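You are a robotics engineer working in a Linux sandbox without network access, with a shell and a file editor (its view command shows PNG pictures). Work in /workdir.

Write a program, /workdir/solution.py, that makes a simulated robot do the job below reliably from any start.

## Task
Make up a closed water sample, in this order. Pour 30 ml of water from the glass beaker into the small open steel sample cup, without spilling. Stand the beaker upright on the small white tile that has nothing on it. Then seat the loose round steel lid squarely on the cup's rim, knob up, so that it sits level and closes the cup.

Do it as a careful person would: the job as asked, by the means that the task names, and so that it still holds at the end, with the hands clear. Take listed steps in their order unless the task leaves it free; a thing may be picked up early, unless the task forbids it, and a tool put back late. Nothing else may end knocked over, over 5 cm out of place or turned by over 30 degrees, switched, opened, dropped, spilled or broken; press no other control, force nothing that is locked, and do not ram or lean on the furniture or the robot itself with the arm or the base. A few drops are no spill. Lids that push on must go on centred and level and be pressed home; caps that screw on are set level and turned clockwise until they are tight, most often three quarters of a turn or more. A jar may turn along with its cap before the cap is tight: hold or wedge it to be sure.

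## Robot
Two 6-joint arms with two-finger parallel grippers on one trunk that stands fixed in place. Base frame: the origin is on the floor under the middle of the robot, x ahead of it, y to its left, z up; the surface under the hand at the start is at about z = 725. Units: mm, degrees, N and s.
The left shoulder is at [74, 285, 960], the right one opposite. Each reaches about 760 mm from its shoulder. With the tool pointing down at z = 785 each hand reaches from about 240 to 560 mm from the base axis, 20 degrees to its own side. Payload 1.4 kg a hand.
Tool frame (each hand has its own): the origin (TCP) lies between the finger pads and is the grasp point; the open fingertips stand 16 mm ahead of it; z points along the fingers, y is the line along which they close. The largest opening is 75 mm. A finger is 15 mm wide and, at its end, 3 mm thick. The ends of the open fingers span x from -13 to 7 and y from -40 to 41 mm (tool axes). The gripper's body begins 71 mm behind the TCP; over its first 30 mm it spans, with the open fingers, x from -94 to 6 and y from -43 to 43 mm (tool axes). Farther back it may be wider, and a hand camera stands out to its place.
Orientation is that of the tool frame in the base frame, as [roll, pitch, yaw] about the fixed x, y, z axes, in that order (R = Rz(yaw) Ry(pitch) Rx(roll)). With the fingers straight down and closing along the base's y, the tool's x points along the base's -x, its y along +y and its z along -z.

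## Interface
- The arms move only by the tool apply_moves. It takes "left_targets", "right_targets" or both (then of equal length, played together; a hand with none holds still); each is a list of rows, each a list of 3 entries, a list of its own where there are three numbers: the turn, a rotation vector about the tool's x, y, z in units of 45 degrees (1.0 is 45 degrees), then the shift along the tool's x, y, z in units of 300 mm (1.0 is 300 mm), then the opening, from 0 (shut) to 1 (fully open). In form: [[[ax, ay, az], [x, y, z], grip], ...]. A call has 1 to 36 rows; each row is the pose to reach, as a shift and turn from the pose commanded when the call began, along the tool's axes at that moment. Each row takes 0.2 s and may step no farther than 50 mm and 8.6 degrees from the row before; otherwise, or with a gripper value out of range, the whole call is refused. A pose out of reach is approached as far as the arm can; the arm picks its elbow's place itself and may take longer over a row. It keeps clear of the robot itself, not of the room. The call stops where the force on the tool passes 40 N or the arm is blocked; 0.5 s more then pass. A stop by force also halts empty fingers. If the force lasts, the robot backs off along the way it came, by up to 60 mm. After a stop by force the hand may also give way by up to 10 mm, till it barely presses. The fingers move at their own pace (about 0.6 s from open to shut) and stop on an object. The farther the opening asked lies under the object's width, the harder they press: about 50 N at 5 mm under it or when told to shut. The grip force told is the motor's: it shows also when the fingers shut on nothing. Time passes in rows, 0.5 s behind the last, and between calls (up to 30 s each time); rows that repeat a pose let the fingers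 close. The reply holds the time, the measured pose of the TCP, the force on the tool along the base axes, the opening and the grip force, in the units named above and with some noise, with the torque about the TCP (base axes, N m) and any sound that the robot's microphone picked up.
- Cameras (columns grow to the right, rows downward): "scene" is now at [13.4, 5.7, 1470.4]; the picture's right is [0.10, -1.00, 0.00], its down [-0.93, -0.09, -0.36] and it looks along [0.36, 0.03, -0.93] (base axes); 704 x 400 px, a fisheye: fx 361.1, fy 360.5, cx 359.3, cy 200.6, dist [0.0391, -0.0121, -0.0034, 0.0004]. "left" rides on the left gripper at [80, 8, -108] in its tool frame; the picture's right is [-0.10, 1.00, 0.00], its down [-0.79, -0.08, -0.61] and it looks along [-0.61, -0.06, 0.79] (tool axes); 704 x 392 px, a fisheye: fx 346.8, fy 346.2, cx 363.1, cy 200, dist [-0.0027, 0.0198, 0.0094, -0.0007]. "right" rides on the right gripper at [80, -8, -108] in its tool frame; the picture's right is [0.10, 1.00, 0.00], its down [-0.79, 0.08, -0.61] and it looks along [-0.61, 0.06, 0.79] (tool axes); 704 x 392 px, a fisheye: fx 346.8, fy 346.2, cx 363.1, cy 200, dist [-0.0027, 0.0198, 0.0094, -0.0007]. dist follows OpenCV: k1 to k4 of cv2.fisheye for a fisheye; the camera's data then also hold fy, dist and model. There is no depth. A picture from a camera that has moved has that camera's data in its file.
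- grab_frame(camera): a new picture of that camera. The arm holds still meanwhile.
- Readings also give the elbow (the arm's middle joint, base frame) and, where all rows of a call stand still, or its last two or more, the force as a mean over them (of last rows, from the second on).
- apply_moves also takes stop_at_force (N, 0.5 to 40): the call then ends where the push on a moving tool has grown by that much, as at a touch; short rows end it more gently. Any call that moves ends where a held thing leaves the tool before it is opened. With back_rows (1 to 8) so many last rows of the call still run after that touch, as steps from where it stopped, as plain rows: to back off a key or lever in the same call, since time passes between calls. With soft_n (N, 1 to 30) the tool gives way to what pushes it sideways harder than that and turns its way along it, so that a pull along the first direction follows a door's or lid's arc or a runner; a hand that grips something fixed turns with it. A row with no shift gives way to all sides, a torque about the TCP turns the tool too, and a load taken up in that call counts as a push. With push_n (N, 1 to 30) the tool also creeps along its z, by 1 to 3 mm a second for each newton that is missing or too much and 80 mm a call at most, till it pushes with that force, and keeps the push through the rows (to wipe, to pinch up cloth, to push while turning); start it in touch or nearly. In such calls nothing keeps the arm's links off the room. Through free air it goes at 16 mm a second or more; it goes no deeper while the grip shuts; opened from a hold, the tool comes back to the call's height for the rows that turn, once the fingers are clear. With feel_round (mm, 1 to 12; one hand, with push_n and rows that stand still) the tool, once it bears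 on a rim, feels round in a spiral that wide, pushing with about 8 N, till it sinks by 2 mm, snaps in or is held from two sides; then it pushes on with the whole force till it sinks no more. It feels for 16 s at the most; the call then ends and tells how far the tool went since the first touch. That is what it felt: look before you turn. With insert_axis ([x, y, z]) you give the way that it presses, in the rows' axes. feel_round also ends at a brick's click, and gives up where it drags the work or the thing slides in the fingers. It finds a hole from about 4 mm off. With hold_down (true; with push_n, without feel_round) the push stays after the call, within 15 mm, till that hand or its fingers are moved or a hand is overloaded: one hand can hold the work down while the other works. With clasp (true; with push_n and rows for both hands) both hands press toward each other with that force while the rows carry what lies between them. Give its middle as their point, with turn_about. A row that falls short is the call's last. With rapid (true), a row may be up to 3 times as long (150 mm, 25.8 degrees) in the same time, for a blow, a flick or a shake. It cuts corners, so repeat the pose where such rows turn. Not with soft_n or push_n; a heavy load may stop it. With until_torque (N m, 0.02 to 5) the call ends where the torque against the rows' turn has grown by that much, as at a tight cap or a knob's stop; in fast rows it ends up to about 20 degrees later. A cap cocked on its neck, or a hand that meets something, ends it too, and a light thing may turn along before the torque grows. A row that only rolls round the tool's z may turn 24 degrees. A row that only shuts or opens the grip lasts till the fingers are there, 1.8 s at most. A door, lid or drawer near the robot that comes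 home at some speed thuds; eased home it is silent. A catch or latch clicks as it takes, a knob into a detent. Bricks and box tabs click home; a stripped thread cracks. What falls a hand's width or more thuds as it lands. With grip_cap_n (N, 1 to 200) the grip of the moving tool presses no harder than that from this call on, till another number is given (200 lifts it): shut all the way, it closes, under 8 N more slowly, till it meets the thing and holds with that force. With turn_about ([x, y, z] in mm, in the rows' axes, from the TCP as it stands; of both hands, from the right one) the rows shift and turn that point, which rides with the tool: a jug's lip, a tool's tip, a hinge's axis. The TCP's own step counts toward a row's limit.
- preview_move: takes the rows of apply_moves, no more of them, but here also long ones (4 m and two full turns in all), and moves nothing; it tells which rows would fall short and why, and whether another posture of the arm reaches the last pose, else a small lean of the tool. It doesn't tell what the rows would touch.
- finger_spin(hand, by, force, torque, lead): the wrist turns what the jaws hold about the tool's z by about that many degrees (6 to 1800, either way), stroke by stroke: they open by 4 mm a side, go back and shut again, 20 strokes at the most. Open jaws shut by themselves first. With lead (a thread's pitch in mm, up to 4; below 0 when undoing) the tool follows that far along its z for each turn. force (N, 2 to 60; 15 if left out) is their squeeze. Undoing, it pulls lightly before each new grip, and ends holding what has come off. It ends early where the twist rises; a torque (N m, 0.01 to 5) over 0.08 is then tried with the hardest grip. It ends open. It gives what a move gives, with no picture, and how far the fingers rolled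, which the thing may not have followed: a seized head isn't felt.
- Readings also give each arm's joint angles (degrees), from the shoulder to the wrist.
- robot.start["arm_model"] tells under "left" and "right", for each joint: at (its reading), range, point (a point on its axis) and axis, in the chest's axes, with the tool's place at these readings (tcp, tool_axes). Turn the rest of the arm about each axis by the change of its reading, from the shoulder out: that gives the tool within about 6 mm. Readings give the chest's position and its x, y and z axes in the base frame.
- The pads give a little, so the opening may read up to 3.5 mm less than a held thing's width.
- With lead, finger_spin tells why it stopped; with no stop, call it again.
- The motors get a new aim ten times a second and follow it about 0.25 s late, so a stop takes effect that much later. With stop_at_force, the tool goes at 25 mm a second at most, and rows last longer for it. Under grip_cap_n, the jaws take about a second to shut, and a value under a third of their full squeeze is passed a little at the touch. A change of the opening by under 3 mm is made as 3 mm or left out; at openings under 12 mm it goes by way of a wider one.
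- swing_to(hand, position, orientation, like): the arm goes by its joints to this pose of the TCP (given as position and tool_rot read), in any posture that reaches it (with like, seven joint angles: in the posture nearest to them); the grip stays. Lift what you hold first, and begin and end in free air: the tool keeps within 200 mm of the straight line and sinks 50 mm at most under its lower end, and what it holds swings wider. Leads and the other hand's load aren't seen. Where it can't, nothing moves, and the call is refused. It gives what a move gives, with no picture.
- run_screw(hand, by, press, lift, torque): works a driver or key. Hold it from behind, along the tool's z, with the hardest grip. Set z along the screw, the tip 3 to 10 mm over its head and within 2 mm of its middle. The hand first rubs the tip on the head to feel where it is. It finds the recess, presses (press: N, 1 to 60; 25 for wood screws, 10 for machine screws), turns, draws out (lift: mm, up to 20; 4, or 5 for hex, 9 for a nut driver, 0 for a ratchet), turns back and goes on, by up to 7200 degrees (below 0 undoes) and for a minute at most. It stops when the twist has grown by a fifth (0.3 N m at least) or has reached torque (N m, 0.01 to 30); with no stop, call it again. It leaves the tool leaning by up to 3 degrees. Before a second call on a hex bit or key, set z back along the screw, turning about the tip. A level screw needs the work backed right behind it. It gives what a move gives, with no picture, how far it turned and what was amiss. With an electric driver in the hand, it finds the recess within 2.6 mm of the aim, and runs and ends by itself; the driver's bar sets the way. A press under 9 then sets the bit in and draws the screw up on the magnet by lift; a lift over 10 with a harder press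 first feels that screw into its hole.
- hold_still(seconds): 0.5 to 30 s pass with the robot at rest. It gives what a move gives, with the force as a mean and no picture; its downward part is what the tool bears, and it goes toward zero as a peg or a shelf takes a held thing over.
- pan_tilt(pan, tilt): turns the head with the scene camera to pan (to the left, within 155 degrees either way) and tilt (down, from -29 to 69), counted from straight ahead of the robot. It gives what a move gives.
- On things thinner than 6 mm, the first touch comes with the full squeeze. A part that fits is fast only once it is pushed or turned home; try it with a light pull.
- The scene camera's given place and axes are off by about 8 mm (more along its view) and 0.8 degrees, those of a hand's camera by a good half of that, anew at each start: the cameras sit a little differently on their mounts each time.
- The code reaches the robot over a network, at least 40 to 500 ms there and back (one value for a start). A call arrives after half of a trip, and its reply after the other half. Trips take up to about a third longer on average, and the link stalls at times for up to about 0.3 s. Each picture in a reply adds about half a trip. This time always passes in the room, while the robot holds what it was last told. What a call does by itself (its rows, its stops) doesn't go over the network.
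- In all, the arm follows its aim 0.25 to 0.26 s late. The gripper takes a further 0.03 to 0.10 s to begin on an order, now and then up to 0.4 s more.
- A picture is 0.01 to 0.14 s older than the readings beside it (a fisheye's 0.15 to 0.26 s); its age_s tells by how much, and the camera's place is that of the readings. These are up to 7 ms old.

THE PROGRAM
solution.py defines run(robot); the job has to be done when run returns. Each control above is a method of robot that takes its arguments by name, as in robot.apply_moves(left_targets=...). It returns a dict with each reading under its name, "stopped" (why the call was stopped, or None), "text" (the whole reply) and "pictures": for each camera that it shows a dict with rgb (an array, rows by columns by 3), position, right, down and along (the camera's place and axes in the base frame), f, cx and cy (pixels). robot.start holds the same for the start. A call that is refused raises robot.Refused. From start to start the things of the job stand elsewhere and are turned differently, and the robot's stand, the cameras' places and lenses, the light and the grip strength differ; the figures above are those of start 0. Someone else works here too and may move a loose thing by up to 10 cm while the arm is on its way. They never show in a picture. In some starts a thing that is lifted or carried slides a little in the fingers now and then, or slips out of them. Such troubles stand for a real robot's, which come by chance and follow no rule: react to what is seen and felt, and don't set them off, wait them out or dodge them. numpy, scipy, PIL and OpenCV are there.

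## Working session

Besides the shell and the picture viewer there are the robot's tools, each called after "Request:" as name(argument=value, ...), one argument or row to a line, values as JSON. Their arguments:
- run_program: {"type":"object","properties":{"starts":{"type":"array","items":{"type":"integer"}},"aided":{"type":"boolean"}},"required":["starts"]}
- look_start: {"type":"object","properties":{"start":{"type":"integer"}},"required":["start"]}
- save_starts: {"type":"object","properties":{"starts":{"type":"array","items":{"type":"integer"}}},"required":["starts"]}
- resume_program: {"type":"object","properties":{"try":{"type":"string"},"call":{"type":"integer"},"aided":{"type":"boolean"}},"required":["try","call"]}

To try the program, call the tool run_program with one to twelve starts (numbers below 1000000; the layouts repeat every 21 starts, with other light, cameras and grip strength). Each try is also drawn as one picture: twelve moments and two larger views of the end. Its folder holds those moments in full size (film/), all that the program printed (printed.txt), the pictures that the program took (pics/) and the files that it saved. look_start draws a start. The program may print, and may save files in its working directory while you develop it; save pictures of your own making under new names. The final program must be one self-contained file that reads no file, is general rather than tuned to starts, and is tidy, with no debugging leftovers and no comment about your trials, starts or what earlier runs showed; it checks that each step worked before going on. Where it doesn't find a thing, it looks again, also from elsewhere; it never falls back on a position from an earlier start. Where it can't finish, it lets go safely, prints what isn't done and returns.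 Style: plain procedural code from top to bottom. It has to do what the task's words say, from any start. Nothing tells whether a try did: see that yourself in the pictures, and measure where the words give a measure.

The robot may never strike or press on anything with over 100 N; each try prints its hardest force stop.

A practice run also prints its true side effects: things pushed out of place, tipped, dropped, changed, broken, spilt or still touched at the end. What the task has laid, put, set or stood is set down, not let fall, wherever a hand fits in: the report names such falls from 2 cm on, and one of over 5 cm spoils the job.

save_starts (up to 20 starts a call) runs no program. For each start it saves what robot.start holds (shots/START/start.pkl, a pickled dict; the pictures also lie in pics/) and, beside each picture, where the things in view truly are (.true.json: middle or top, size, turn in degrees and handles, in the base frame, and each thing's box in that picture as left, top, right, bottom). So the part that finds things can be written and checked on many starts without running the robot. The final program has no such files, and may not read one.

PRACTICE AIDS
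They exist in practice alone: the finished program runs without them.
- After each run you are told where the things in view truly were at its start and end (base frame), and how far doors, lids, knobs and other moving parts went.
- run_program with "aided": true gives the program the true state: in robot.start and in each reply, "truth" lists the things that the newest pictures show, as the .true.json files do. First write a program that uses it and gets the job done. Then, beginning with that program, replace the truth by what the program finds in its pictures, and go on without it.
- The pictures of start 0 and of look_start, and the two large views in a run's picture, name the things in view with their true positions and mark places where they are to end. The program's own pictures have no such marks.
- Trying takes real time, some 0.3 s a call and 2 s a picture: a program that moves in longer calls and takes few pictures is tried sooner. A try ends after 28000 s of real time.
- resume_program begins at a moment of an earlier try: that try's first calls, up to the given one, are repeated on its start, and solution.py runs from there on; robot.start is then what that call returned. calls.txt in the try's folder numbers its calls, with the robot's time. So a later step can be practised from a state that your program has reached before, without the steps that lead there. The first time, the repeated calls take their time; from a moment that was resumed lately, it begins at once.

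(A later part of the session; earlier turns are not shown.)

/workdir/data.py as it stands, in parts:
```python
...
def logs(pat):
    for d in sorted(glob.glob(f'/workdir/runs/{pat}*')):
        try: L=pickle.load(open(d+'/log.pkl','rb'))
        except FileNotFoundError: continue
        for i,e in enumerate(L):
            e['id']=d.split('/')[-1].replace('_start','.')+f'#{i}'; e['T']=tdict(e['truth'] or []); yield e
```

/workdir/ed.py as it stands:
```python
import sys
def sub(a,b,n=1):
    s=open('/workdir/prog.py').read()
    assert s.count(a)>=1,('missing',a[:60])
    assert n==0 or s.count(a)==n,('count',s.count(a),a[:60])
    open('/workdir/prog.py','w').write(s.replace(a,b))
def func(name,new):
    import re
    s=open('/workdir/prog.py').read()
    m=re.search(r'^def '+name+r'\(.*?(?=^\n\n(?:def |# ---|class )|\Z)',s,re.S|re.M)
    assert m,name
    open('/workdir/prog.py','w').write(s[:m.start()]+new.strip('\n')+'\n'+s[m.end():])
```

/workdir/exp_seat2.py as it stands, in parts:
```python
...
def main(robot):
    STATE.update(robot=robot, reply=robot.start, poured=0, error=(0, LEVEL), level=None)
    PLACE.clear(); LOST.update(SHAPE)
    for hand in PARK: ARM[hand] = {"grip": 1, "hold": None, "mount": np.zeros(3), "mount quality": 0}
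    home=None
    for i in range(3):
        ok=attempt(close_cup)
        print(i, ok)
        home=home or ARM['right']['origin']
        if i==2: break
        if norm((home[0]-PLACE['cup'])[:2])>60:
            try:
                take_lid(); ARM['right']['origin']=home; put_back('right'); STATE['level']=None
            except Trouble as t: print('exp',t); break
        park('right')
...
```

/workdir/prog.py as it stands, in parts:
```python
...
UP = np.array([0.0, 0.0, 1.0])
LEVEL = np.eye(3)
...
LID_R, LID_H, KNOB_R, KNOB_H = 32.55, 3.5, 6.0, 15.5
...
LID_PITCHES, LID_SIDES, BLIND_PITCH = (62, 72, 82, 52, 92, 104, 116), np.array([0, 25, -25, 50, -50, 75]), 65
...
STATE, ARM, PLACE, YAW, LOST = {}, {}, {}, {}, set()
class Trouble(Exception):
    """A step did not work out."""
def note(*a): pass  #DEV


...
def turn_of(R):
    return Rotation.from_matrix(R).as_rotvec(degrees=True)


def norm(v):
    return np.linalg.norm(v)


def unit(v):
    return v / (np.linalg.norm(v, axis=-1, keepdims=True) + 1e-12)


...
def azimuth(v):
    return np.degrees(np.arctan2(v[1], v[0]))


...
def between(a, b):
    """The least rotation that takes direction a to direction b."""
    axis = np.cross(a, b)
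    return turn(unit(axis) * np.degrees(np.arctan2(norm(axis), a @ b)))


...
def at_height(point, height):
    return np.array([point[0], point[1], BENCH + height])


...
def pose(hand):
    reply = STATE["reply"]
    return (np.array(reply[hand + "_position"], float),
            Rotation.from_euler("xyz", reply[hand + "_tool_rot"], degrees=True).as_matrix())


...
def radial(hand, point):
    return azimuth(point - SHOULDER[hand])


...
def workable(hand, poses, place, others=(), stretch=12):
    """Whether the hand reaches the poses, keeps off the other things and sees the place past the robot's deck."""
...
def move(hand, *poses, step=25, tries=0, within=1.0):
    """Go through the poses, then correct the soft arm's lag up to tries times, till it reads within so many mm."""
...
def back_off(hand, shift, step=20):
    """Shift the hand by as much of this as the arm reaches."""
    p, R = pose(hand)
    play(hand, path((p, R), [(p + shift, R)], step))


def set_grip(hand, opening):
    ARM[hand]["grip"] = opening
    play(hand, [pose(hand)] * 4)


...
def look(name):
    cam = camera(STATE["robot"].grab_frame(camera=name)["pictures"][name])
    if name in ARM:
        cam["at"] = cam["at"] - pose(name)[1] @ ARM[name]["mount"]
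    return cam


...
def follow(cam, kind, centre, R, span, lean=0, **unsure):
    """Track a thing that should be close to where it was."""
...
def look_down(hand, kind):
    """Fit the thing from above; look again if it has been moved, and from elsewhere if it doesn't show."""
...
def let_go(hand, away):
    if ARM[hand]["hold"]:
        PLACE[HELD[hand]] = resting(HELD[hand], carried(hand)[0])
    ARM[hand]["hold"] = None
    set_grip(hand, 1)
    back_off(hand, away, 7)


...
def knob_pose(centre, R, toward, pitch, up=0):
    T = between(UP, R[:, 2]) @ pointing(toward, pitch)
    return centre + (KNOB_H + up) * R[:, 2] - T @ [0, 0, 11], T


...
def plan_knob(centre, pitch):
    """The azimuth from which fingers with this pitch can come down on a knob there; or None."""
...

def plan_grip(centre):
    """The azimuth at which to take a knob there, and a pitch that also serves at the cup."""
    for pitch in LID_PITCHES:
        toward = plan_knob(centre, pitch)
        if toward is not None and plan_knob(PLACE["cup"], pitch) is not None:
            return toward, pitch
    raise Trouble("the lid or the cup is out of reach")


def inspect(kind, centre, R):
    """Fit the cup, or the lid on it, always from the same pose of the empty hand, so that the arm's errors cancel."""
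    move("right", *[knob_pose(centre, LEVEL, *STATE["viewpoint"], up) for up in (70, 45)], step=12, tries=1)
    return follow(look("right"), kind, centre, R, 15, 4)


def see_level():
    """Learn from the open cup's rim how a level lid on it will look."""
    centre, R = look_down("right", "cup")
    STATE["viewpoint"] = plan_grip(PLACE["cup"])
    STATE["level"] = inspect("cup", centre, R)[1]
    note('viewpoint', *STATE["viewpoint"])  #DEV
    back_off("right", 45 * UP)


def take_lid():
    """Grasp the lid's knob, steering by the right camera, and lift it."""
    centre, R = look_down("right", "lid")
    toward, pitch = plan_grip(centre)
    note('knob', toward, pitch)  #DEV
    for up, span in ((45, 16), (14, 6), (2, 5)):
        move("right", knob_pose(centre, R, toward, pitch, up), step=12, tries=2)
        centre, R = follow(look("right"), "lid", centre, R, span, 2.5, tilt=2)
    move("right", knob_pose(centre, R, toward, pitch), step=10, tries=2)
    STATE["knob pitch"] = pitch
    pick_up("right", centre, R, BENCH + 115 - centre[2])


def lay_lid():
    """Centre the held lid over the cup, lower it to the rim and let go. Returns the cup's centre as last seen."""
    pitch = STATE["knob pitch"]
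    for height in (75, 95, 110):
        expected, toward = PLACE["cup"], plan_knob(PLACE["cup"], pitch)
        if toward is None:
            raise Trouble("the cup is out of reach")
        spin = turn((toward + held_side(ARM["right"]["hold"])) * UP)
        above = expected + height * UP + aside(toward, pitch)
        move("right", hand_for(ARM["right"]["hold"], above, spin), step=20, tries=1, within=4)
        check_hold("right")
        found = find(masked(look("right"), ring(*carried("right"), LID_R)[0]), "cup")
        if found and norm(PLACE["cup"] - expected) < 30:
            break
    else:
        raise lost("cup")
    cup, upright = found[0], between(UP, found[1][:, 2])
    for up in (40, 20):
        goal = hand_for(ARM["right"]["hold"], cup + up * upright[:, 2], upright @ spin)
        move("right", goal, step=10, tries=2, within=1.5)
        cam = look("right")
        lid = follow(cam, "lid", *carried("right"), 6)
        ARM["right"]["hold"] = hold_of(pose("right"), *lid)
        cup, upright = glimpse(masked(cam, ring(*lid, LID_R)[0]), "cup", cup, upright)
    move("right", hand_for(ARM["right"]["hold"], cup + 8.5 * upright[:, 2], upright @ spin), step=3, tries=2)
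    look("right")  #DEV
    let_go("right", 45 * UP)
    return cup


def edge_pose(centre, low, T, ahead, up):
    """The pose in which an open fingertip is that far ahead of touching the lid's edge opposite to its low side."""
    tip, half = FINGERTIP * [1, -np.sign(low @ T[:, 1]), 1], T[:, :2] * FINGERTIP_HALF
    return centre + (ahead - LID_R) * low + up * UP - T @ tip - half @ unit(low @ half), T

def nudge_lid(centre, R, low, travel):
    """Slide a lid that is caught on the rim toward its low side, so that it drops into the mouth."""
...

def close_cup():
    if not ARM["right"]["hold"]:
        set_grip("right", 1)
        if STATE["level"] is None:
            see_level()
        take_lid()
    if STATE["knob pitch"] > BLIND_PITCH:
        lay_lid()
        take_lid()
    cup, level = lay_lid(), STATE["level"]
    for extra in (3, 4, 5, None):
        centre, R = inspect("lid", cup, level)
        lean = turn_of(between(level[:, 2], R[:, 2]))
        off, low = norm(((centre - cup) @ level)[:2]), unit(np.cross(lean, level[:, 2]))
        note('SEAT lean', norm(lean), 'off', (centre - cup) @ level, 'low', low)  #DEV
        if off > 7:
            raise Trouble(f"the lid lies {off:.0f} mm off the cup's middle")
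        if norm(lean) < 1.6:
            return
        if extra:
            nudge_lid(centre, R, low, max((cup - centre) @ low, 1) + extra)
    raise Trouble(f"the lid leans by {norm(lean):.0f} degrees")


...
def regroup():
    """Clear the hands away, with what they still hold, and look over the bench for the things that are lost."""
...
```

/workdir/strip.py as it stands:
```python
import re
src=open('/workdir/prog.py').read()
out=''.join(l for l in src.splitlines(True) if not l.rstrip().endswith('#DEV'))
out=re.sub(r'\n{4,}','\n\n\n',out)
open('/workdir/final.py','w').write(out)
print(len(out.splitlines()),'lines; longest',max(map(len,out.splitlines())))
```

View /workdir/view/s.png

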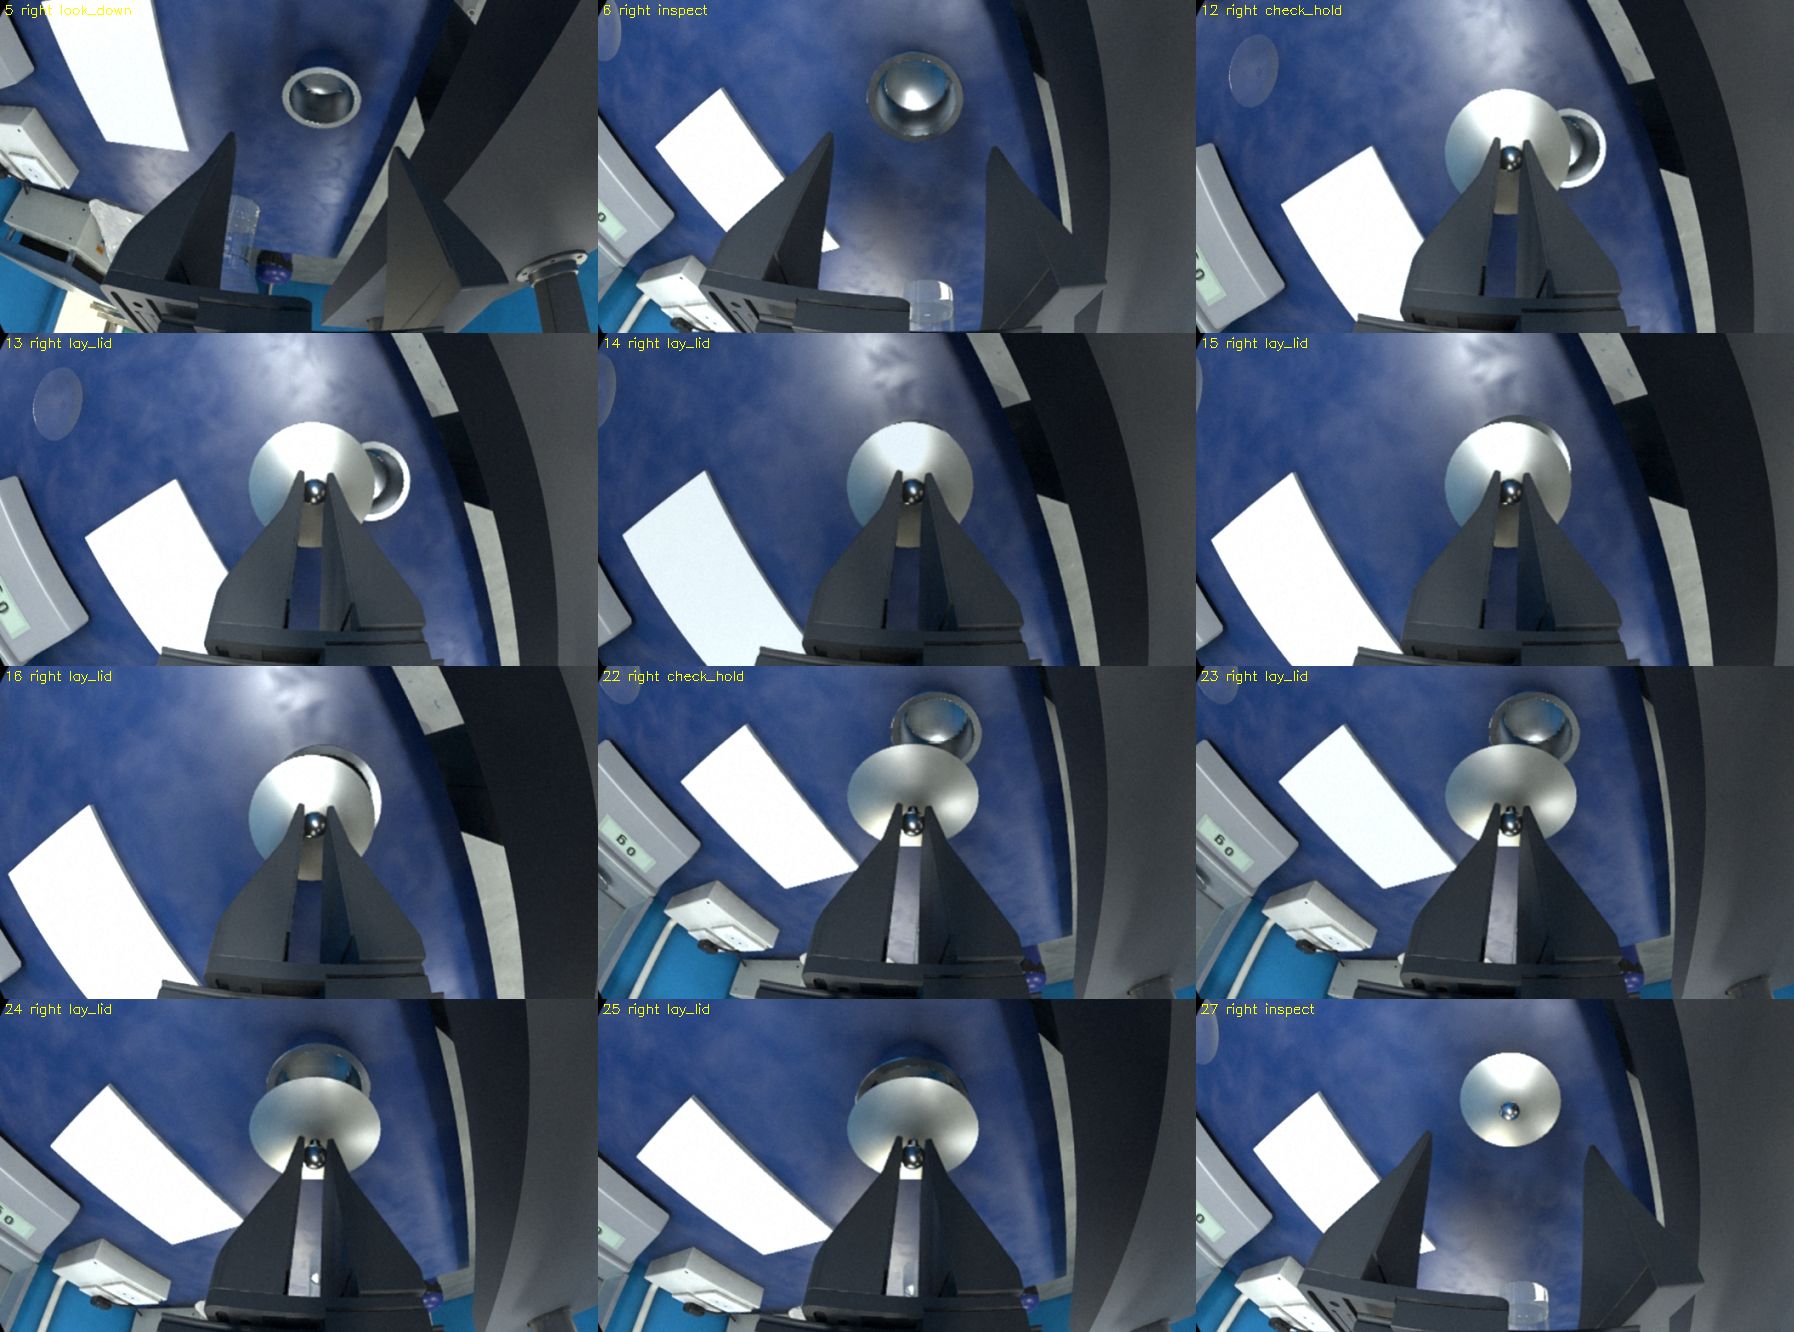

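```bash
cd /workdir && cat > t_lid3.py <<'E'
import numpy as np, data,sys
np.set_printoptions(precision=1,suppress=True,linewidth=170)
run=None
for e in data.logs('037'):
    T=e['T']; r=e['id'].split('#')[0]
    if r!=run: print(); print('==',r,end=' '); run=r; ref=None
    if e['tag']!='look_down': continue
    for n in e['notes']:
        if n[0]=='find' and n[1]=='cup': ref=(n[3],np.array(e['pic']['along']),n[4])
        if n[0]=='find' and n[1]=='lid' and n[2][2]>750 and ref and 'lid' in T:
            da=np.degrees(np.arccos(min(1,ref[1]@e['pic']['along'])))
            print('| t%d %.1f (da %.0f el %.0f q %s)'%(T['lid']['tilt'],np.linalg.norm(n[3]-ref[0]),da,np.degrees(np.arcsin(-ref[1][2])),ref[2]),end=' ')
E
python3 t_lid3.py
```

```text
== 037.0 | t0 0.2 (da 2 el 34 q 0.83) | t0 0.3 (da 1 el 35 q 0.80) 
== 037.12 | t0 0.6 (da 2 el 34 q 0.76) | t0 1.3 (da 1 el 34 q 0.83) 
== 037.15 | t6 7.7 (da 27 el 34 q 0.92) | t0 0.6 (da 3 el 34 q 0.92) | t4 3.7 (da 4 el 34 q 0.92) | t4 3.9 (da 3 el 34 q 0.92) | t3 3.1 (da 3 el 34 q 0.92) | t0 0.2 (da 4 el 34 q 0.92) | t0 0.6 (da 4 el 34 q 0.92) | t3 3.2 (da 4 el 34 q 0.92) | t2 2.6 (da 14 el 34 q 0.92) | t0 0.5 (da 4 el 34 q 0.92) | t4 4.9 (da 31 el 34 q 0.92) | t0 0.6 (da 5 el 34 q 0.92) | t5 5.1 (da 14 el 34 q 0.92) | t5 5.4 (da 5 el 34 q 0.92) | t6 5.5 (da 32 el 34 q 0.92) 
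== 037.17 | t0 1.2 (da 2 el 34 q 0.87) | t0 1.2 (da 2 el 34 q 0.82) 
== 037.20 | t0 1.3 (da 2 el 34 q 0.87) | t0 1.1 (da 2 el 35 q 0.89) 
== 037.27 | t0 1.0 (da 3 el 34 q 0.90) | t0 0.7 (da 2 el 34 q 0.85) 
== 037.36 | t5 6.1 (da 30 el 34 q 0.74) | t0 1.5 (da 30 el 34 q 0.74) | t3 3.5 (da 30 el 34 q 0.74) | t0 1.1 (da 30 el 34 q 0.74) | t3 4.0 (da 31 el 34 q 0.74) 
== 037.42 | t0 0.1 (da 2 el 35 q 0.88) | t0 0.4 (da 1 el 35 q 0.79) 
== 037.48 | t0 0.8 (da 2 el 34 q 0.90) | t0 1.1 (da 2 el 34 q 0.87) 
== 037.7 | t0 0.5 (da 1 el 34 q 0.86) | t0 0.6 (da 1 el 35 q 0.90) 
```

```bash
cd /workdir && python3 - <<'E'
from ed import *
func('plan_grip','')
s=open('prog.py').read().replace('\n\n\n\n\n','\n\n\n').replace('\n\n\n\n\n','\n\n\n'); open('prog.py','w').write(s)
sub('''    toward, pitch = plan_grip(centre)
''','''    for pitch in LID_PITCHES:
        toward = plan_knob(centre, pitch)
        if toward is not None and plan_knob(PLACE["cup"], pitch) is not None:
            break
    else:
        raise Trouble("the lid is out of reach")
''')
func('inspect','''
def inspect(kind, centre, R):
    """Fit the cup, or the lid on it, always from the same pose of the empty hand, so that the arm's errors cancel."""
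    shift, T = STATE["viewpoint"]
    move("right", (centre + shift + 20 * UP, T), (centre + shift, T), step=12, tries=1)
    return follow(look("right"), kind, centre, R, 18, 4)
''')
func('see_level','''
def see_level():
    """Learn from the open cup's rim how a level lid on it will look, from close by and aslant if the arm can."""
    centre, R = look_down("right", "cup")
    views = (knob_pose(centre, LEVEL, radial("right", centre) + side, pitch, up)
             for pitch, up in ((62, 45), (72, 60)) for side in LID_SIDES)
    p, T = next((view for view in views if workable("right", [view], centre, ["beaker"], 25)), pose("right"))
    STATE["viewpoint"] = p - centre, T
    STATE["level"] = inspect("cup", centre, R)[1]
    note('viewpoint', azimuth(T[:, 2]), np.degrees(np.arcsin(-T[2, 2])), norm(p - centre))  #DEV
    back_off("right", 40 * UP)
''')
sub('''lower it to the rim and let go. Returns the cup's centre as last seen."""''','''lower it to the rim and let go. Returns where it then lies."""''')
sub('''    let_go("right", 45 * UP)
    return cup
''','''    let_go("right", 45 * UP)
    centre, _ = follow(look("right"), "lid", cup, upright, 12, 4)
    off = norm(((centre - cup) @ upright)[:2])
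    note('LAID off', off)  #DEV
    if off > 7:
        raise Trouble(f"the lid lies {off:.0f} mm off the cup's middle")
    return centre
''')
func('close_cup','''
def close_cup():
    if not ARM["right"]["hold"]:
        set_grip("right", 1)
        if STATE["level"] is None:
            see_level()
        take_lid()
    if STATE["knob pitch"] > BLIND_PITCH:
        lay_lid()
        take_lid()
    centre, level = lay_lid(), STATE["level"]
    for travel in (4, 5, 6, None):
        centre, R = inspect("lid", centre, level)
        lean = turn_of(between(level[:, 2], R[:, 2]))
        note('SEAT lean', norm(lean), 'off', centre, 'low', unit(np.cross(lean, level[:, 2])))  #DEV
        if norm(lean) < 1.7:
            return
        if travel:
            nudge_lid(centre, R, unit(np.cross(lean, level[:, 2])), travel + 2 * np.clip(norm(lean) - 3.3, 0, 2))
    raise Trouble(f"the lid leans by {norm(lean):.0f} degrees")
''')
E
sed -n '/^def plan_knob/,/^def lay_lid/p' prog.py; python3 -c "import prog"
sed -i 's/for i in range(3):/for i in range(2):/; s/if i==2: break/if i==1: break/' exp_seat2.py
python3 - <<'E'
s=open('/workdir/exp_seat2.py').read()
s=s.replace("        home=home or ARM['right']['origin']\n","        home=(at_height(first[0],LID_H),LEVEL)\n")
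s=s.replace("    home=None\n","    regroup(); first=[PLACE['lid']]\n")
open('/workdir/exp_seat2.py','w').write(s)
E
cat exp_seat2.py; cp exp_seat2.py solution.py
```

```text
def plan_knob(centre, pitch):
    """The azimuth from which fingers with this pitch can come down on a knob there; or None."""
    others = ["beaker"] + ["cup"] * bool(norm((centre - PLACE["cup"])[:2]) > 45)
    for toward in radial("right", centre) + LID_SIDES:
        poses = [knob_pose(c, LEVEL, toward, pitch, up)
                 for c, up in ((centre + aside(toward, pitch), 100), (centre, 40), (centre, -5))]
        if workable("right", poses, centre, others):
            return toward
    return None



def inspect(kind, centre, R):
    """Fit the cup, or the lid on it, always from the same pose of the empty hand, so that the arm's errors cancel."""
    shift, T = STATE["viewpoint"]
    move("right", (centre + shift + 20 * UP, T), (centre + shift, T), step=12, tries=1)
    return follow(look("right"), kind, centre, R, 18, 4)


def see_level():
    """Learn from the open cup's rim how a level lid on it will look, from close by and aslant if the arm can."""
    centre, R = look_down("right", "cup")
    views = (knob_pose(centre, LEVEL, radial("right", centre) + side, pitch, up)
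             for pitch, up in ((62, 45), (72, 60)) for side in LID_SIDES)
    p, T = next((view for view in views if workable("right", [view], centre, ["beaker"], 25)), pose("right"))
    STATE["viewpoint"] = p - centre, T
    STATE["level"] = inspect("cup", centre, R)[1]
    note('viewpoint', azimuth(T[:, 2]), np.degrees(np.arcsin(-T[2, 2])), norm(p - centre))  #DEV
    back_off("right", 40 * UP)


def take_lid():
    """Grasp the lid's knob, steering by the right camera, and lift it."""
    centre, R = look_down("right", "lid")
    for pitch in LID_PITCHES:
        toward = plan_knob(centre, pitch)
        if toward is not None and plan_knob(PLACE["cup"], pitch) is not None:
            break
    else:
        raise Trouble("the lid is out of reach")
    note('knob', toward, pitch)  #DEV
    for up, span in ((45, 16), (14, 6), (2, 5)):
        move("right", knob_pose(centre, R, toward, pitch, up), step=12, tries=2)
        centre, R = follow(look("right"), "lid", centre, R, span, 2.5, tilt=2)
    move("right", knob_pose(centre, R, toward, pitch), step=10, tries=2)
    STATE["knob pitch"] = pitch
    pick_up("right", centre, R, BENCH + 115 - centre[2])


def lay_lid():
import sys; sys.path.insert(0,'/workdir')
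import wrap as W, prog
from prog import *
def main(robot):
    STATE.update(robot=robot, reply=robot.start, poured=0, error=(0, LEVEL), level=None)
    PLACE.clear(); LOST.update(SHAPE)
    for hand in PARK: ARM[hand] = {"grip": 1, "hold": None, "mount": np.zeros(3), "mount quality": 0}
    regroup(); first=[PLACE['lid']]
    for i in range(2):
        ok=attempt(close_cup)
        print(i, ok)
        home=(at_height(first[0],LID_H),LEVEL)
        if i==1: break
        if norm((home[0]-PLACE['cup'])[:2])>60:
            try:
                take_lid(); ARM['right']['origin']=home; put_back('right'); STATE['level']=None
            except Trouble as t: print('exp',t); break
        park('right')
W.MAIN=main
run=W.run
```

Request:
run_program(
  starts=[15,36,57,78,99,120,5,3],
  aided=true,
)

```text
start 15: the program ran to its end; ended at 159 s after 168 calls; force stops 0; side effects: cup lid is still touched; picture: runs/038_start15/film.png
truly, at the start (base frame, mm): lab beaker middle [343.0, 171.0, 772.0], turned 158.0 degrees; steel sample cup middle [241.0, -90.0, 746.0], turned 66.0 degrees; small white tile middle [463.0, -61.0, 728.0], turned -90.0 degrees; flat cup lid middle [206.0, -237.0, 737.0], turned 76.0 degrees; sixth sample cup rim top [241.0, -90.0, 766.0], turned -49.0 degrees; watch glass middle [490.0, -310.0, 730.0], turned -90.0 degrees; test tube middle [465.0, -462.0, 804.0], turned 161.0 degrees; test tube middle [466.0, -493.0, 804.0], turned 161.0 degrees; test tube middle [500.0, -491.0, 804.0], turned 147.0 degrees; test tube middle [468.0, -523.0, 804.0], turned 161.0 degrees
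truly, at the end (base frame, mm): lab beaker middle [343.0, 171.0, 772.0], turned 158.0 degrees; steel sample cup middle [240.0, -90.0, 746.0], turned 65.0 degrees; small white tile middle [463.0, -61.0, 728.0], turned -90.0 degrees; flat cup lid middle [223.0, -184.0, 854.0], turned 100.0 degrees; sixth sample cup rim top [240.0, -90.0, 766.0], turned -50.0 degrees; watch glass middle [490.0, -310.0, 730.0], turned -90.0 degrees; test tube middle [465.0, -462.0, 804.0], turned 161.0 degrees; test tube middle [466.0, -493.0, 804.0], turned 161.0 degrees; napkin pack middle [569.0, 373.0, 776.0], turned -81.0 degrees; test tube middle [500.0, -491.0, 804.0], turned 147.0 degrees; test tube middle [468.0, -523.0, 804.0], turned 161.0 degrees; lab balance tare button middle [666.0, -240.0, 786.0], slid to -0.0 (shut 0.0, open 2.0)
truly, parts that move: lab balance tare button slides from 0 (shut) to 2 (open) mm: -0 at the start, -0 to -0 on the way, -0 at the end
0 True
exp the right arm fell short of its goal
real 455 s

start 36: the program ran to its end; ended at 461 s after 347 calls; force stops 0; side effects: none; picture: runs/038_start36/film.png
truly, at the start (base frame, mm): lab beaker middle [343.0, 171.0, 772.0], turned 158.0 degrees; steel sample cup middle [241.0, -90.0, 746.0], turned 66.0 degrees; small white tile middle [463.0, -61.0, 728.0], turned -90.0 degrees; flat cup lid middle [206.0, -237.0, 737.0], turned 76.0 degrees; sixth sample cup rim top [241.0, -90.0, 766.0], turned -49.0 degrees; watch glass middle [490.0, -310.0, 730.0], turned -90.0 degrees; test tube middle [465.0, -462.0, 804.0], turned 161.0 degrees; test tube middle [466.0, -493.0, 804.0], turned 161.0 degrees; test tube middle [500.0, -491.0, 804.0], turned 147.0 degrees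; lab balance tare button middle [666.0, -240.0, 786.0], slid to -0.0 (shut 0.0, open 2.0); test tube middle [468.0, -523.0, 804.0], turned 161.0 degrees; test tube middle [506.0, -551.0, 804.0], turned 111.0 degrees; test tube rack middle [490.0, -540.0, 762.0], turned -87.0 degrees; test tube middle [475.0, -583.0, 804.0], turned 110.0 degrees
truly, at the end (base frame, mm): lab beaker middle [343.0, 171.0, 772.0], turned 158.0 degrees; steel sample cup middle [240.0, -91.0, 746.0], turned 65.0 degrees; small white tile middle [463.0, -61.0, 728.0], turned -90.0 degrees; flat cup lid middle [240.0, -91.0, 776.0], turned 127.0 degrees; sixth sample cup rim top [240.0, -91.0, 766.0], turned -50.0 degrees; watch glass middle [490.0, -310.0, 730.0], turned -90.0 degrees; napkin pack middle [569.0, 373.0, 776.0], turned -81.0 degrees; test tube middle [465.0, -462.0, 804.0], turned 161.0 degrees
truly, parts that move: lab balance tare button slides from 0 (shut) to 2 (open) mm: -0 at the start, -0 to -0 on the way, -0 at the end
0 True
1 True
real 1106 s

start 57: the program ran to its end; ended at 373 s after 434 calls; force stops 0; side effects: none; picture: runs/038_start57/film.png
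truly, at the start (base frame, mm): lab beaker middle [343.0, 171.0, 772.0], turned 158.0 degrees; steel sample cup middle [241.0, -90.0, 746.0], turned 66.0 degrees; small white tile middle [463.0, -61.0, 728.0], turned -90.0 degrees; flat cup lid middle [206.0, -237.0, 737.0], turned 76.0 degrees; sixth sample cup rim top [241.0, -90.0, 766.0], turned -49.0 degrees; watch glass middle [490.0, -310.0, 730.0], turned -90.0 degrees; test tube middle [465.0, -462.0, 804.0], turned 161.0 degrees; test tube middle [466.0, -493.0, 804.0], turned 161.0 degrees; test tube middle [500.0, -491.0, 804.0], turned 147.0 degrees; test tube middle [468.0, -523.0, 804.0], turned 161.0 degrees; lab balance tare button middle [666.0, -240.0, 786.0], slid to -0.0 (shut 0.0, open 2.0); test tube middle [506.0, -551.0, 804.0], turned 111.0 degrees; test tube rack middle [490.0, -540.0, 762.0], turned -87.0 degrees; test tube middle [475.0, -583.0, 804.0], turned 110.0 degrees
truly, at the end (base frame, mm): lab beaker middle [343.0, 171.0, 772.0], turned 158.0 degrees; steel sample cup middle [237.0, -95.0, 746.0], turned 63.0 degrees; small white tile middle [463.0, -61.0, 728.0], turned -90.0 degrees; flat cup lid middle [237.0, -95.0, 776.0], turned 173.0 degrees; sixth sample cup rim top [237.0, -95.0, 766.0], turned -52.0 degrees; watch glass middle [490.0, -310.0, 730.0], turned -90.0 degrees; napkin pack middle [569.0, 373.0, 776.0], turned -81.0 degrees; test tube middle [465.0, -462.0, 804.0], turned 161.0 degrees
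truly, parts that move: lab balance tare button slides from 0 (shut) to 2 (open) mm: -0 at the start, -0 to -0 on the way, -0 at the end
0 True
close_cup: the lid isn't where it was
1 True
real 1021 s

start 78: the program ran to its end; ended at 567 s after 482 calls; force stops 0; side effects: none; picture: runs/038_start78/film.png
truly, at the start (base frame, mm): lab beaker middle [343.0, 171.0, 772.0], turned 158.0 degrees; steel sample cup middle [241.0, -90.0, 746.0], turned 66.0 degrees; small white tile middle [463.0, -61.0, 728.0], turned -90.0 degrees; flat cup lid middle [206.0, -237.0, 737.0], turned 76.0 degrees; sixth sample cup rim top [241.0, -90.0, 766.0], turned -49.0 degrees; watch glass middle [490.0, -310.0, 730.0], turned -90.0 degrees; test tube middle [465.0, -462.0, 804.0], turned 161.0 degrees; test tube middle [466.0, -493.0, 804.0], turned 161.0 degrees; test tube middle [500.0, -491.0, 804.0], turned 147.0 degrees; lab balance tare button middle [666.0, -240.0, 786.0], slid to -0.0 (shut 0.0, open 2.0); test tube middle [468.0, -523.0, 804.0], turned 161.0 degrees; test tube middle [506.0, -551.0, 804.0], turned 111.0 degrees; test tube rack middle [490.0, -540.0, 762.0], turned -87.0 degrees; test tube middle [475.0, -583.0, 804.0], turned 110.0 degrees
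truly, at the end (base frame, mm): lab beaker middle [343.0, 171.0, 772.0], turned 158.0 degrees; steel sample cup middle [237.0, -93.0, 746.0], turned 67.0 degrees; small white tile middle [463.0, -61.0, 728.0], turned -90.0 degrees; flat cup lid middle [236.0, -94.0, 776.0], turned 128.0 degrees; sixth sample cup rim top [237.0, -93.0, 766.0], turned -48.0 degrees; watch glass middle [490.0, -310.0, 730.0], turned -90.0 degrees; napkin pack middle [569.0, 373.0, 776.0], turned -81.0 degrees; test tube middle [465.0, -462.0, 804.0], turned 161.0 degrees
truly, parts that move: lab balance tare button slides from 0 (shut) to 2 (open) mm: -0 at the start, -0 to -0 on the way, -0 at the end
close_cup: the lid isn't where it was
close_cup: the lid's edge is out of reach
0 True
1 True
real 1489 s

start 99: the program ran to its end; ended at 345 s after 331 calls; force stops 0; side effects: none; picture: runs/038_start99/film.png
truly, at the start (base frame, mm): lab beaker middle [343.0, 171.0, 772.0], turned 158.0 degrees; steel sample cup middle [241.0, -90.0, 746.0], turned 66.0 degrees; small white tile middle [463.0, -61.0, 728.0], turned -90.0 degrees; flat cup lid middle [206.0, -237.0, 737.0], turned 76.0 degrees; sixth sample cup rim top [241.0, -90.0, 766.0], turned -49.0 degrees; watch glass middle [490.0, -310.0, 730.0], turned -90.0 degrees; test tube middle [465.0, -462.0, 804.0], turned 161.0 degrees; test tube middle [466.0, -493.0, 804.0], turned 161.0 degrees; test tube middle [500.0, -491.0, 804.0], turned 147.0 degrees; test tube middle [468.0, -523.0, 804.0], turned 161.0 degrees; lab balance tare button middle [666.0, -240.0, 786.0], slid to -0.0 (shut 0.0, open 2.0); test tube middle [506.0, -551.0, 804.0], turned 111.0 degrees; test tube rack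 middle [490.0, -540.0, 762.0], turned -87.0 degrees; test tube middle [475.0, -583.0, 804.0], turned 110.0 degrees
truly, at the end (base frame, mm): lab beaker middle [343.0, 171.0, 772.0], turned 158.0 degrees; steel sample cup middle [240.0, -93.0, 746.0], turned 63.0 degrees; small white tile middle [463.0, -61.0, 728.0], turned -90.0 degrees; flat cup lid middle [239.0, -94.0, 776.0], turned 127.0 degrees; sixth sample cup rim top [240.0, -93.0, 766.0], turned -52.0 degrees; watch glass middle [490.0, -310.0, 730.0], turned -90.0 degrees; napkin pack middle [569.0, 373.0, 776.0], turned -81.0 degrees; test tube middle [465.0, -462.0, 804.0], turned 161.0 degrees
truly, parts that move: lab balance tare button slides from 0 (shut) to 2 (open) mm: -0 at the start, -0 to -0 on the way, -0 at the end
0 True
1 True
real 924 s

start 120: the program ran to its end; ended at 522 s after 486 calls; force stops 0; side effects: none; picture: runs/038_start120/film.png
truly, at the start (base frame, mm): lab beaker middle [343.0, 171.0, 772.0], turned 158.0 degrees; steel sample cup middle [241.0, -90.0, 746.0], turned 66.0 degrees; small white tile middle [463.0, -61.0, 728.0], turned -90.0 degrees; flat cup lid middle [206.0, -237.0, 737.0], turned 76.0 degrees; sixth sample cup rim top [241.0, -90.0, 766.0], turned -49.0 degrees; watch glass middle [490.0, -310.0, 730.0], turned -90.0 degrees; test tube middle [465.0, -462.0, 804.0], turned 161.0 degrees; test tube middle [466.0, -493.0, 804.0], turned 161.0 degrees; test tube middle [500.0, -491.0, 804.0], turned 147.0 degrees; test tube middle [468.0, -523.0, 804.0], turned 161.0 degrees; lab balance tare button middle [666.0, -240.0, 786.0], slid to -0.0 (shut 0.0, open 2.0); test tube middle [506.0, -551.0, 804.0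], turned 111.0 degrees; test tube rack middle [490.0, -540.0, 762.0], turned -87.0 degrees; test tube middle [475.0, -583.0, 804.0], turned 110.0 degrees
truly, at the end (base frame, mm): lab beaker middle [343.0, 171.0, 772.0], turned 158.0 degrees; steel sample cup middle [238.0, -91.0, 746.0], turned 67.0 degrees; small white tile middle [463.0, -61.0, 728.0], turned -90.0 degrees; flat cup lid middle [238.0, -91.0, 776.0], turned 156.0 degrees; sixth sample cup rim top [238.0, -91.0, 766.0], turned -48.0 degrees; watch glass middle [490.0, -310.0, 730.0], turned -90.0 degrees; napkin pack middle [569.0, 373.0, 776.0], turned -81.0 degrees; test tube middle [465.0, -462.0, 804.0], turned 161.0 degrees
truly, parts that move: lab balance tare button slides from 0 (shut) to 2 (open) mm: -0 at the start, -0 to -0 on the way, -0 at the end
close_cup: the lid isn't where it was
close_cup: the lid's edge is out of reach
0 True
1 True
real 1300 s

start 5: the program ran to its end; ended at 259 s after 170 calls; force stops 0; side effects: none; picture: runs/038_start5/film.png
truly, at the start (base frame, mm): lab beaker middle [280.0, 260.0, 772.0], turned -47.0 degrees; steel sample cup middle [330.0, -5.0, 746.0], turned 115.0 degrees; small white tile middle [556.0, -19.0, 728.0], turned -89.0 degrees; flat cup lid middle [447.0, -208.0, 737.0], turned 21.0 degrees; sixth sample cup rim top [330.0, -5.0, 766.0], turned 0.0 degrees; watch glass middle [540.0, -260.0, 730.0], turned -90.0 degrees; test tube middle [515.0, -413.0, 804.0], turned 161.0 degrees; test tube middle [516.0, -443.0, 804.0], turned 161.0 degrees; test tube middle [550.0, -441.0, 804.0], turned 147.0 degrees; top drawer middle [451.0, -325.0, 616.0], slid to 0.0 (shut 0.0, open 455.0);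 test tube middle [518.0, -473.0, 804.0], turned 161.0 degrees
truly, at the end (base frame, mm): lab beaker middle [280.0, 260.0, 772.0], turned -47.0 degrees; steel sample cup middle [327.0, -7.0, 746.0], turned 116.0 degrees; small white tile middle [556.0, -19.0, 728.0], turned -89.0 degrees; flat cup lid middle [327.0, -8.0, 776.0], turned 83.0 degrees; sixth sample cup rim top [327.0, -7.0, 766.0], turned 1.0 degrees; watch glass middle [540.0, -260.0, 730.0], turned -90.0 degrees; lab balance tare button middle [716.0, -190.0, 786.0], slid to -0.0 (shut 0.0, open 2.0); napkin pack middle [619.0, 423.0, 776.0], turned -81.0 degrees; test tube middle [515.0, -413.0, 804.0], turned 161.0 degrees
truly, parts that move: top drawer slides from 0 (shut) to 455 (open) mm: 0 at the start, 0 to 0 on the way, 0 at the end; lab balance tare button slides from 0 (shut) to 2 (open) mm: -0 at the start, -0 to -0 on the way, -0 at the end; second drawer slides from 0 (shut) to 455 (open) mm: 0 at the start, 0 to 0 on the way, 0 at the end; centrifuge speed knob turns from 0 (shut) to 270 (open) degrees: 0 at the start, 0 to 0 on the way, 0 at the end; lab balance side door slides from 0 (shut) to 108 (open) mm: 0 at the start, 0 to 0 on the way, 0 at the end; third drawer slides from 0 (shut) to 455 (open) mm: 0 at the start, 0 to 0 on the way, 0 at the end
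0 True
close_cup: the lid isn't where it was
1 True
real 722 s

start 3: the program ran to its end; ended at 210 s after 148 calls; force stops 0; side effects: none; picture: runs/038_start3/film.png
truly, at the start (base frame, mm): lab beaker middle [397.0, 41.0, 772.0], turned 139.0 degrees; steel sample cup middle [332.0, -82.0, 746.0], turned 178.0 degrees; small white tile middle [530.0, -112.0, 728.0], turned 175.0 degrees; flat cup lid middle [451.0, -265.0, 737.0], turned 60.0 degrees; sixth sample cup rim top [332.0, -82.0, 766.0], turned 63.0 degrees; watch glass middle [590.0, -360.0, 730.0], turned -90.0 degrees; test tube middle [565.0, -513.0, 804.0], turned 161.0 degrees; napkin pack middle [669.0, 323.0, 776.0], turned -81.0 degrees; test tube middle [566.0, -543.0, 804.0], turned 161.0 degrees
truly, at the end (base frame, mm): lab beaker middle [397.0, 41.0, 772.0], turned 139.0 degrees; steel sample cup middle [331.0, -83.0, 746.0], turned 176.0 degrees; small white tile middle [530.0, -112.0, 728.0], turned 175.0 degrees; flat cup lid middle [331.0, -85.0, 776.0], turned 137.0 degrees; sixth sample cup rim top [331.0, -83.0, 766.0], turned 61.0 degrees; watch glass middle [590.0, -360.0, 730.0], turned -90.0 degrees; top drawer middle [501.0, -425.0, 616.0], slid to 0.0 (shut 0.0, open 455.0)
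truly, parts that move: top drawer slides from 0 (shut) to 455 (open) mm: 0 at the start, 0 to 0 on the way, 0 at the end; lab balance tare button slides from 0 (shut) to 2 (open) mm: -0 at the start, -0 to -0 on the way, -0 at the end; second drawer slides from 0 (shut) to 455 (open) mm: 0 at the start, 0 to 0 on the way, 0 at the end
0 True
1 True
real 548 s
```

```bash
cd /workdir && cat > t_lid2.py <<'E'
import numpy as np, data,sys
np.set_printoptions(precision=1,suppress=True,linewidth=170)
for pat in sys.argv[1:]:
  run=None
  for e in data.logs(pat):
    T=e['T']; r=e['id'].split('#')[0]
    if r!=run: print('==',r); run=r
    for n in e['notes']:
        tr=lambda: 'true %d,%d,%d/%d'%(*(np.array(T['lid']['centre'])-T['cup']['centre']-[0,0,30]),T['lid']['tilt']) if 'cup' in T else '?'
        if n[0]=='viewpoint':
            f=[m for m in e['notes'] if m[0]=='  follow'][0]
            print('  ref #%s'%e['id'].split('#')[1],np.round(n[1:]),f[3][:2],f[4])
        if n[0]=='knob': print('    knob',np.round(n[1:]),end='')
        if n[0]=='LAID off': print(' laid %.1f %s'%(n[1],tr()))
        if n[0]=='SEAT lean':
            print('      #%s %s lean %.1f low %s'%(e['id'].split('#')[1],tr(),n[1],n[5][:2]))
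        if n[0]=='TROUBLE': print('    TROUBLE',n[1])
E
python3 t_lid2.py 038
```

```text
== 038.120
  ref #6 [52. 62. 70.] [5.3 3.8] 0.84
    knob [  2. 116.]    TROUBLE the lid isn't where it was
    knob [ 12. 116.] laid 1.2 true 6,4,2/5
    knob [101.  52.] laid 6.0 true -4,-1,2/4
      #34 true -4,-1,2/4 lean 3.9 low [0.8 0.5]
    TROUBLE the lid's edge is out of reach
    knob [27. 92.] laid 0.6 true 0,0,2/3
    knob [52. 92.] laid 0.9 true -1,0,0/0
      #59 true -1,0,0/0 lean 0.5 low [-0.9 -0.4]
    knob [102.  52.]  ref #66 [52. 62. 70.] [5.4 3.9] 0.84
    knob [ 26. 104.] laid 1.7 true 1,2,2/4
    knob [52. 92.] laid 0.2 true 0,1,2/3
      #89 true 0,1,2/3 lean 3.4 low [-0.3 -1. ]
      #94 true 0,0,0/0 lean 0.3 low [-1.  -0.1]
== 038.15
  ref #6 [52. 62. 70.] [5.7 3.8] 0.81
    knob [ 27. 116.] laid 0.9 true 7,5,2/6
    knob [52. 82.] laid 3.3 true -1,0,0/0
      #29 true -1,0,0/0 lean 0.7 low [-1.  -0.1]
    knob [126.  52.]== 038.3
  ref #6 [41. 62. 70.] [ 1.4 -4. ] 0.78
    knob [ 5. 62.] laid 3.4 true 0,-1,0/0
      #18 true 0,-1,0/0 lean 0.3 low [-0.8 -0.6]
    knob [41. 62.]  ref #25 [41. 62. 70.] [ 1.2 -3.9] 0.78
    knob [ 5. 62.] laid 2.7 true 0,-2,0/0
      #37 true 0,-2,0/0 lean 0.6 low [-0.6 -0.8]
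== 038.36
  ref #6 [53. 62. 70.] [4.8 4.1] 0.82
    knob [  3. 116.] laid 1.9 true 6,3,2/5
    knob [101.  52.] laid 3.0 true -1,0,0/0
      #29 true -1,0,0/0 lean 0.6 low [-1.  -0.3]
    knob [51. 92.]  ref #36 [52. 62. 70.] [4.8 3.9] 0.83
    knob [ 27. 104.] laid 0.7 true -1,0,2/3
    knob [52. 92.] laid 1.1 true 0,0,2/3
      #59 true 0,0,2/3 lean 3.0 low [ 0.8 -0.6]
      #64 true 0,0,0/0 lean 0.6 low [-0.8 -0.5]
== 038.5
  ref #4 [50. 62. 70.] [ 3.9 -1.5] 0.80
    knob [14. 62.] laid 3.1 true 0,-1,0/0
      #16 true 0,-1,0/0 lean 0.5 low [-0.9 -0.5]
    knob [50. 62.]  ref #23 [50. 62. 70.] [ 4.2 -1.5] 0.75
    knob [14. 62.]    TROUBLE the lid isn't where it was
    knob [23. 62.] laid 2.3 true 0,-1,0/0
      #40 true 0,-1,0/0 lean 0.5 low [-0.8  0.6]
== 038.57
  ref #6 [53. 62. 70.] [5.2 3.9] 0.84
    knob [  3. 116.] laid 1.8 true 5,2,2/5
    knob [52. 82.] laid 1.1 true -1,-1,2/3
      #29 true -1,-1,2/3 lean 3.0 low [0.6 0.8]
      #34 true -1,-1,2/3 lean 2.9 low [0.6 0.8]
      #39 true 0,0,0/0 lean 0.6 low [-0.9 -0.5]
    knob [27. 92.]  ref #46 [102.  62.  70.] [2.8 4.5] 0.84
    knob [ 27. 104.]    TROUBLE the lid isn't where it was
    knob [11. 92.] laid 1.1 true 1,1,0/0
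    knob [52. 92.] laid 1.2 true 0,3,2/4
      #74 true 0,3,2/4 lean 3.7 low [-0.3 -1. ]
      #79 true 0,0,0/0 lean 0.1 low [-1.  -0.1]
== 038.78
  ref #6 [52. 62. 70.] [5.4 3.2] 0.83
    knob [ 27. 116.]    TROUBLE the lid isn't where it was
    knob [46. 92.] laid 0.4 true 1,1,2/4
    knob [52. 92.] laid 1.1 true 0,0,2/3
      #34 true 0,0,2/3 lean 2.9 low [ 1.  -0.2]
    TROUBLE the lid's edge is out of reach
    knob [52. 92.] laid 1.7 true 0,0,1/3
    knob [51. 92.] laid 1.2 true 0,0,0/0
      #59 true 0,0,0/0 lean 0.2 low [-1.  -0.1]
    knob [101.  52.]  ref #66 [52. 62. 70.] [5.2 3.4] 0.83
    knob [ 26. 104.] laid 5.5 true -1,0,0/0
    knob [27. 92.] laid 1.1 true -1,-1,0/0
      #89 true -1,-1,0/0 lean 0.4 low [-0.8 -0.6]
== 038.99
  ref #6 [52. 62. 70.] [4.8 3.4] 0.81
    knob [ 27. 116.] laid 2.1 true 8,2,2/5
    knob [51. 82.] laid 1.2 true -1,-1,0/0
      #29 true -1,-1,0/0 lean 0.6 low [-0.9 -0.5]
    knob [101.  52.]  ref #36 [51. 62. 70.] [4.8 3.4] 0.85
    knob [ 24. 104.] laid 0.9 true 3,4,2/5
    knob [51. 92.] laid 2.1 true 2,1,2/4
      #59 true 2,1,2/4 lean 4.3 low [-0.9 -0.5]
      #64 true -1,-1,0/0 lean 0.8 low [-0.8 -0.7]
```

```bash
cd /workdir && python3 - <<'E'
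import re
s=open('prog.py').read(); s=re.sub(r'\n{4,}','\n\n\n',s); open('prog.py','w').write(s)
E
cp prog.py prog_039.py; python3 strip.py && cp final.py solution.py && python3 -c "import final"
```

```text
1163 lines; longest 120
```

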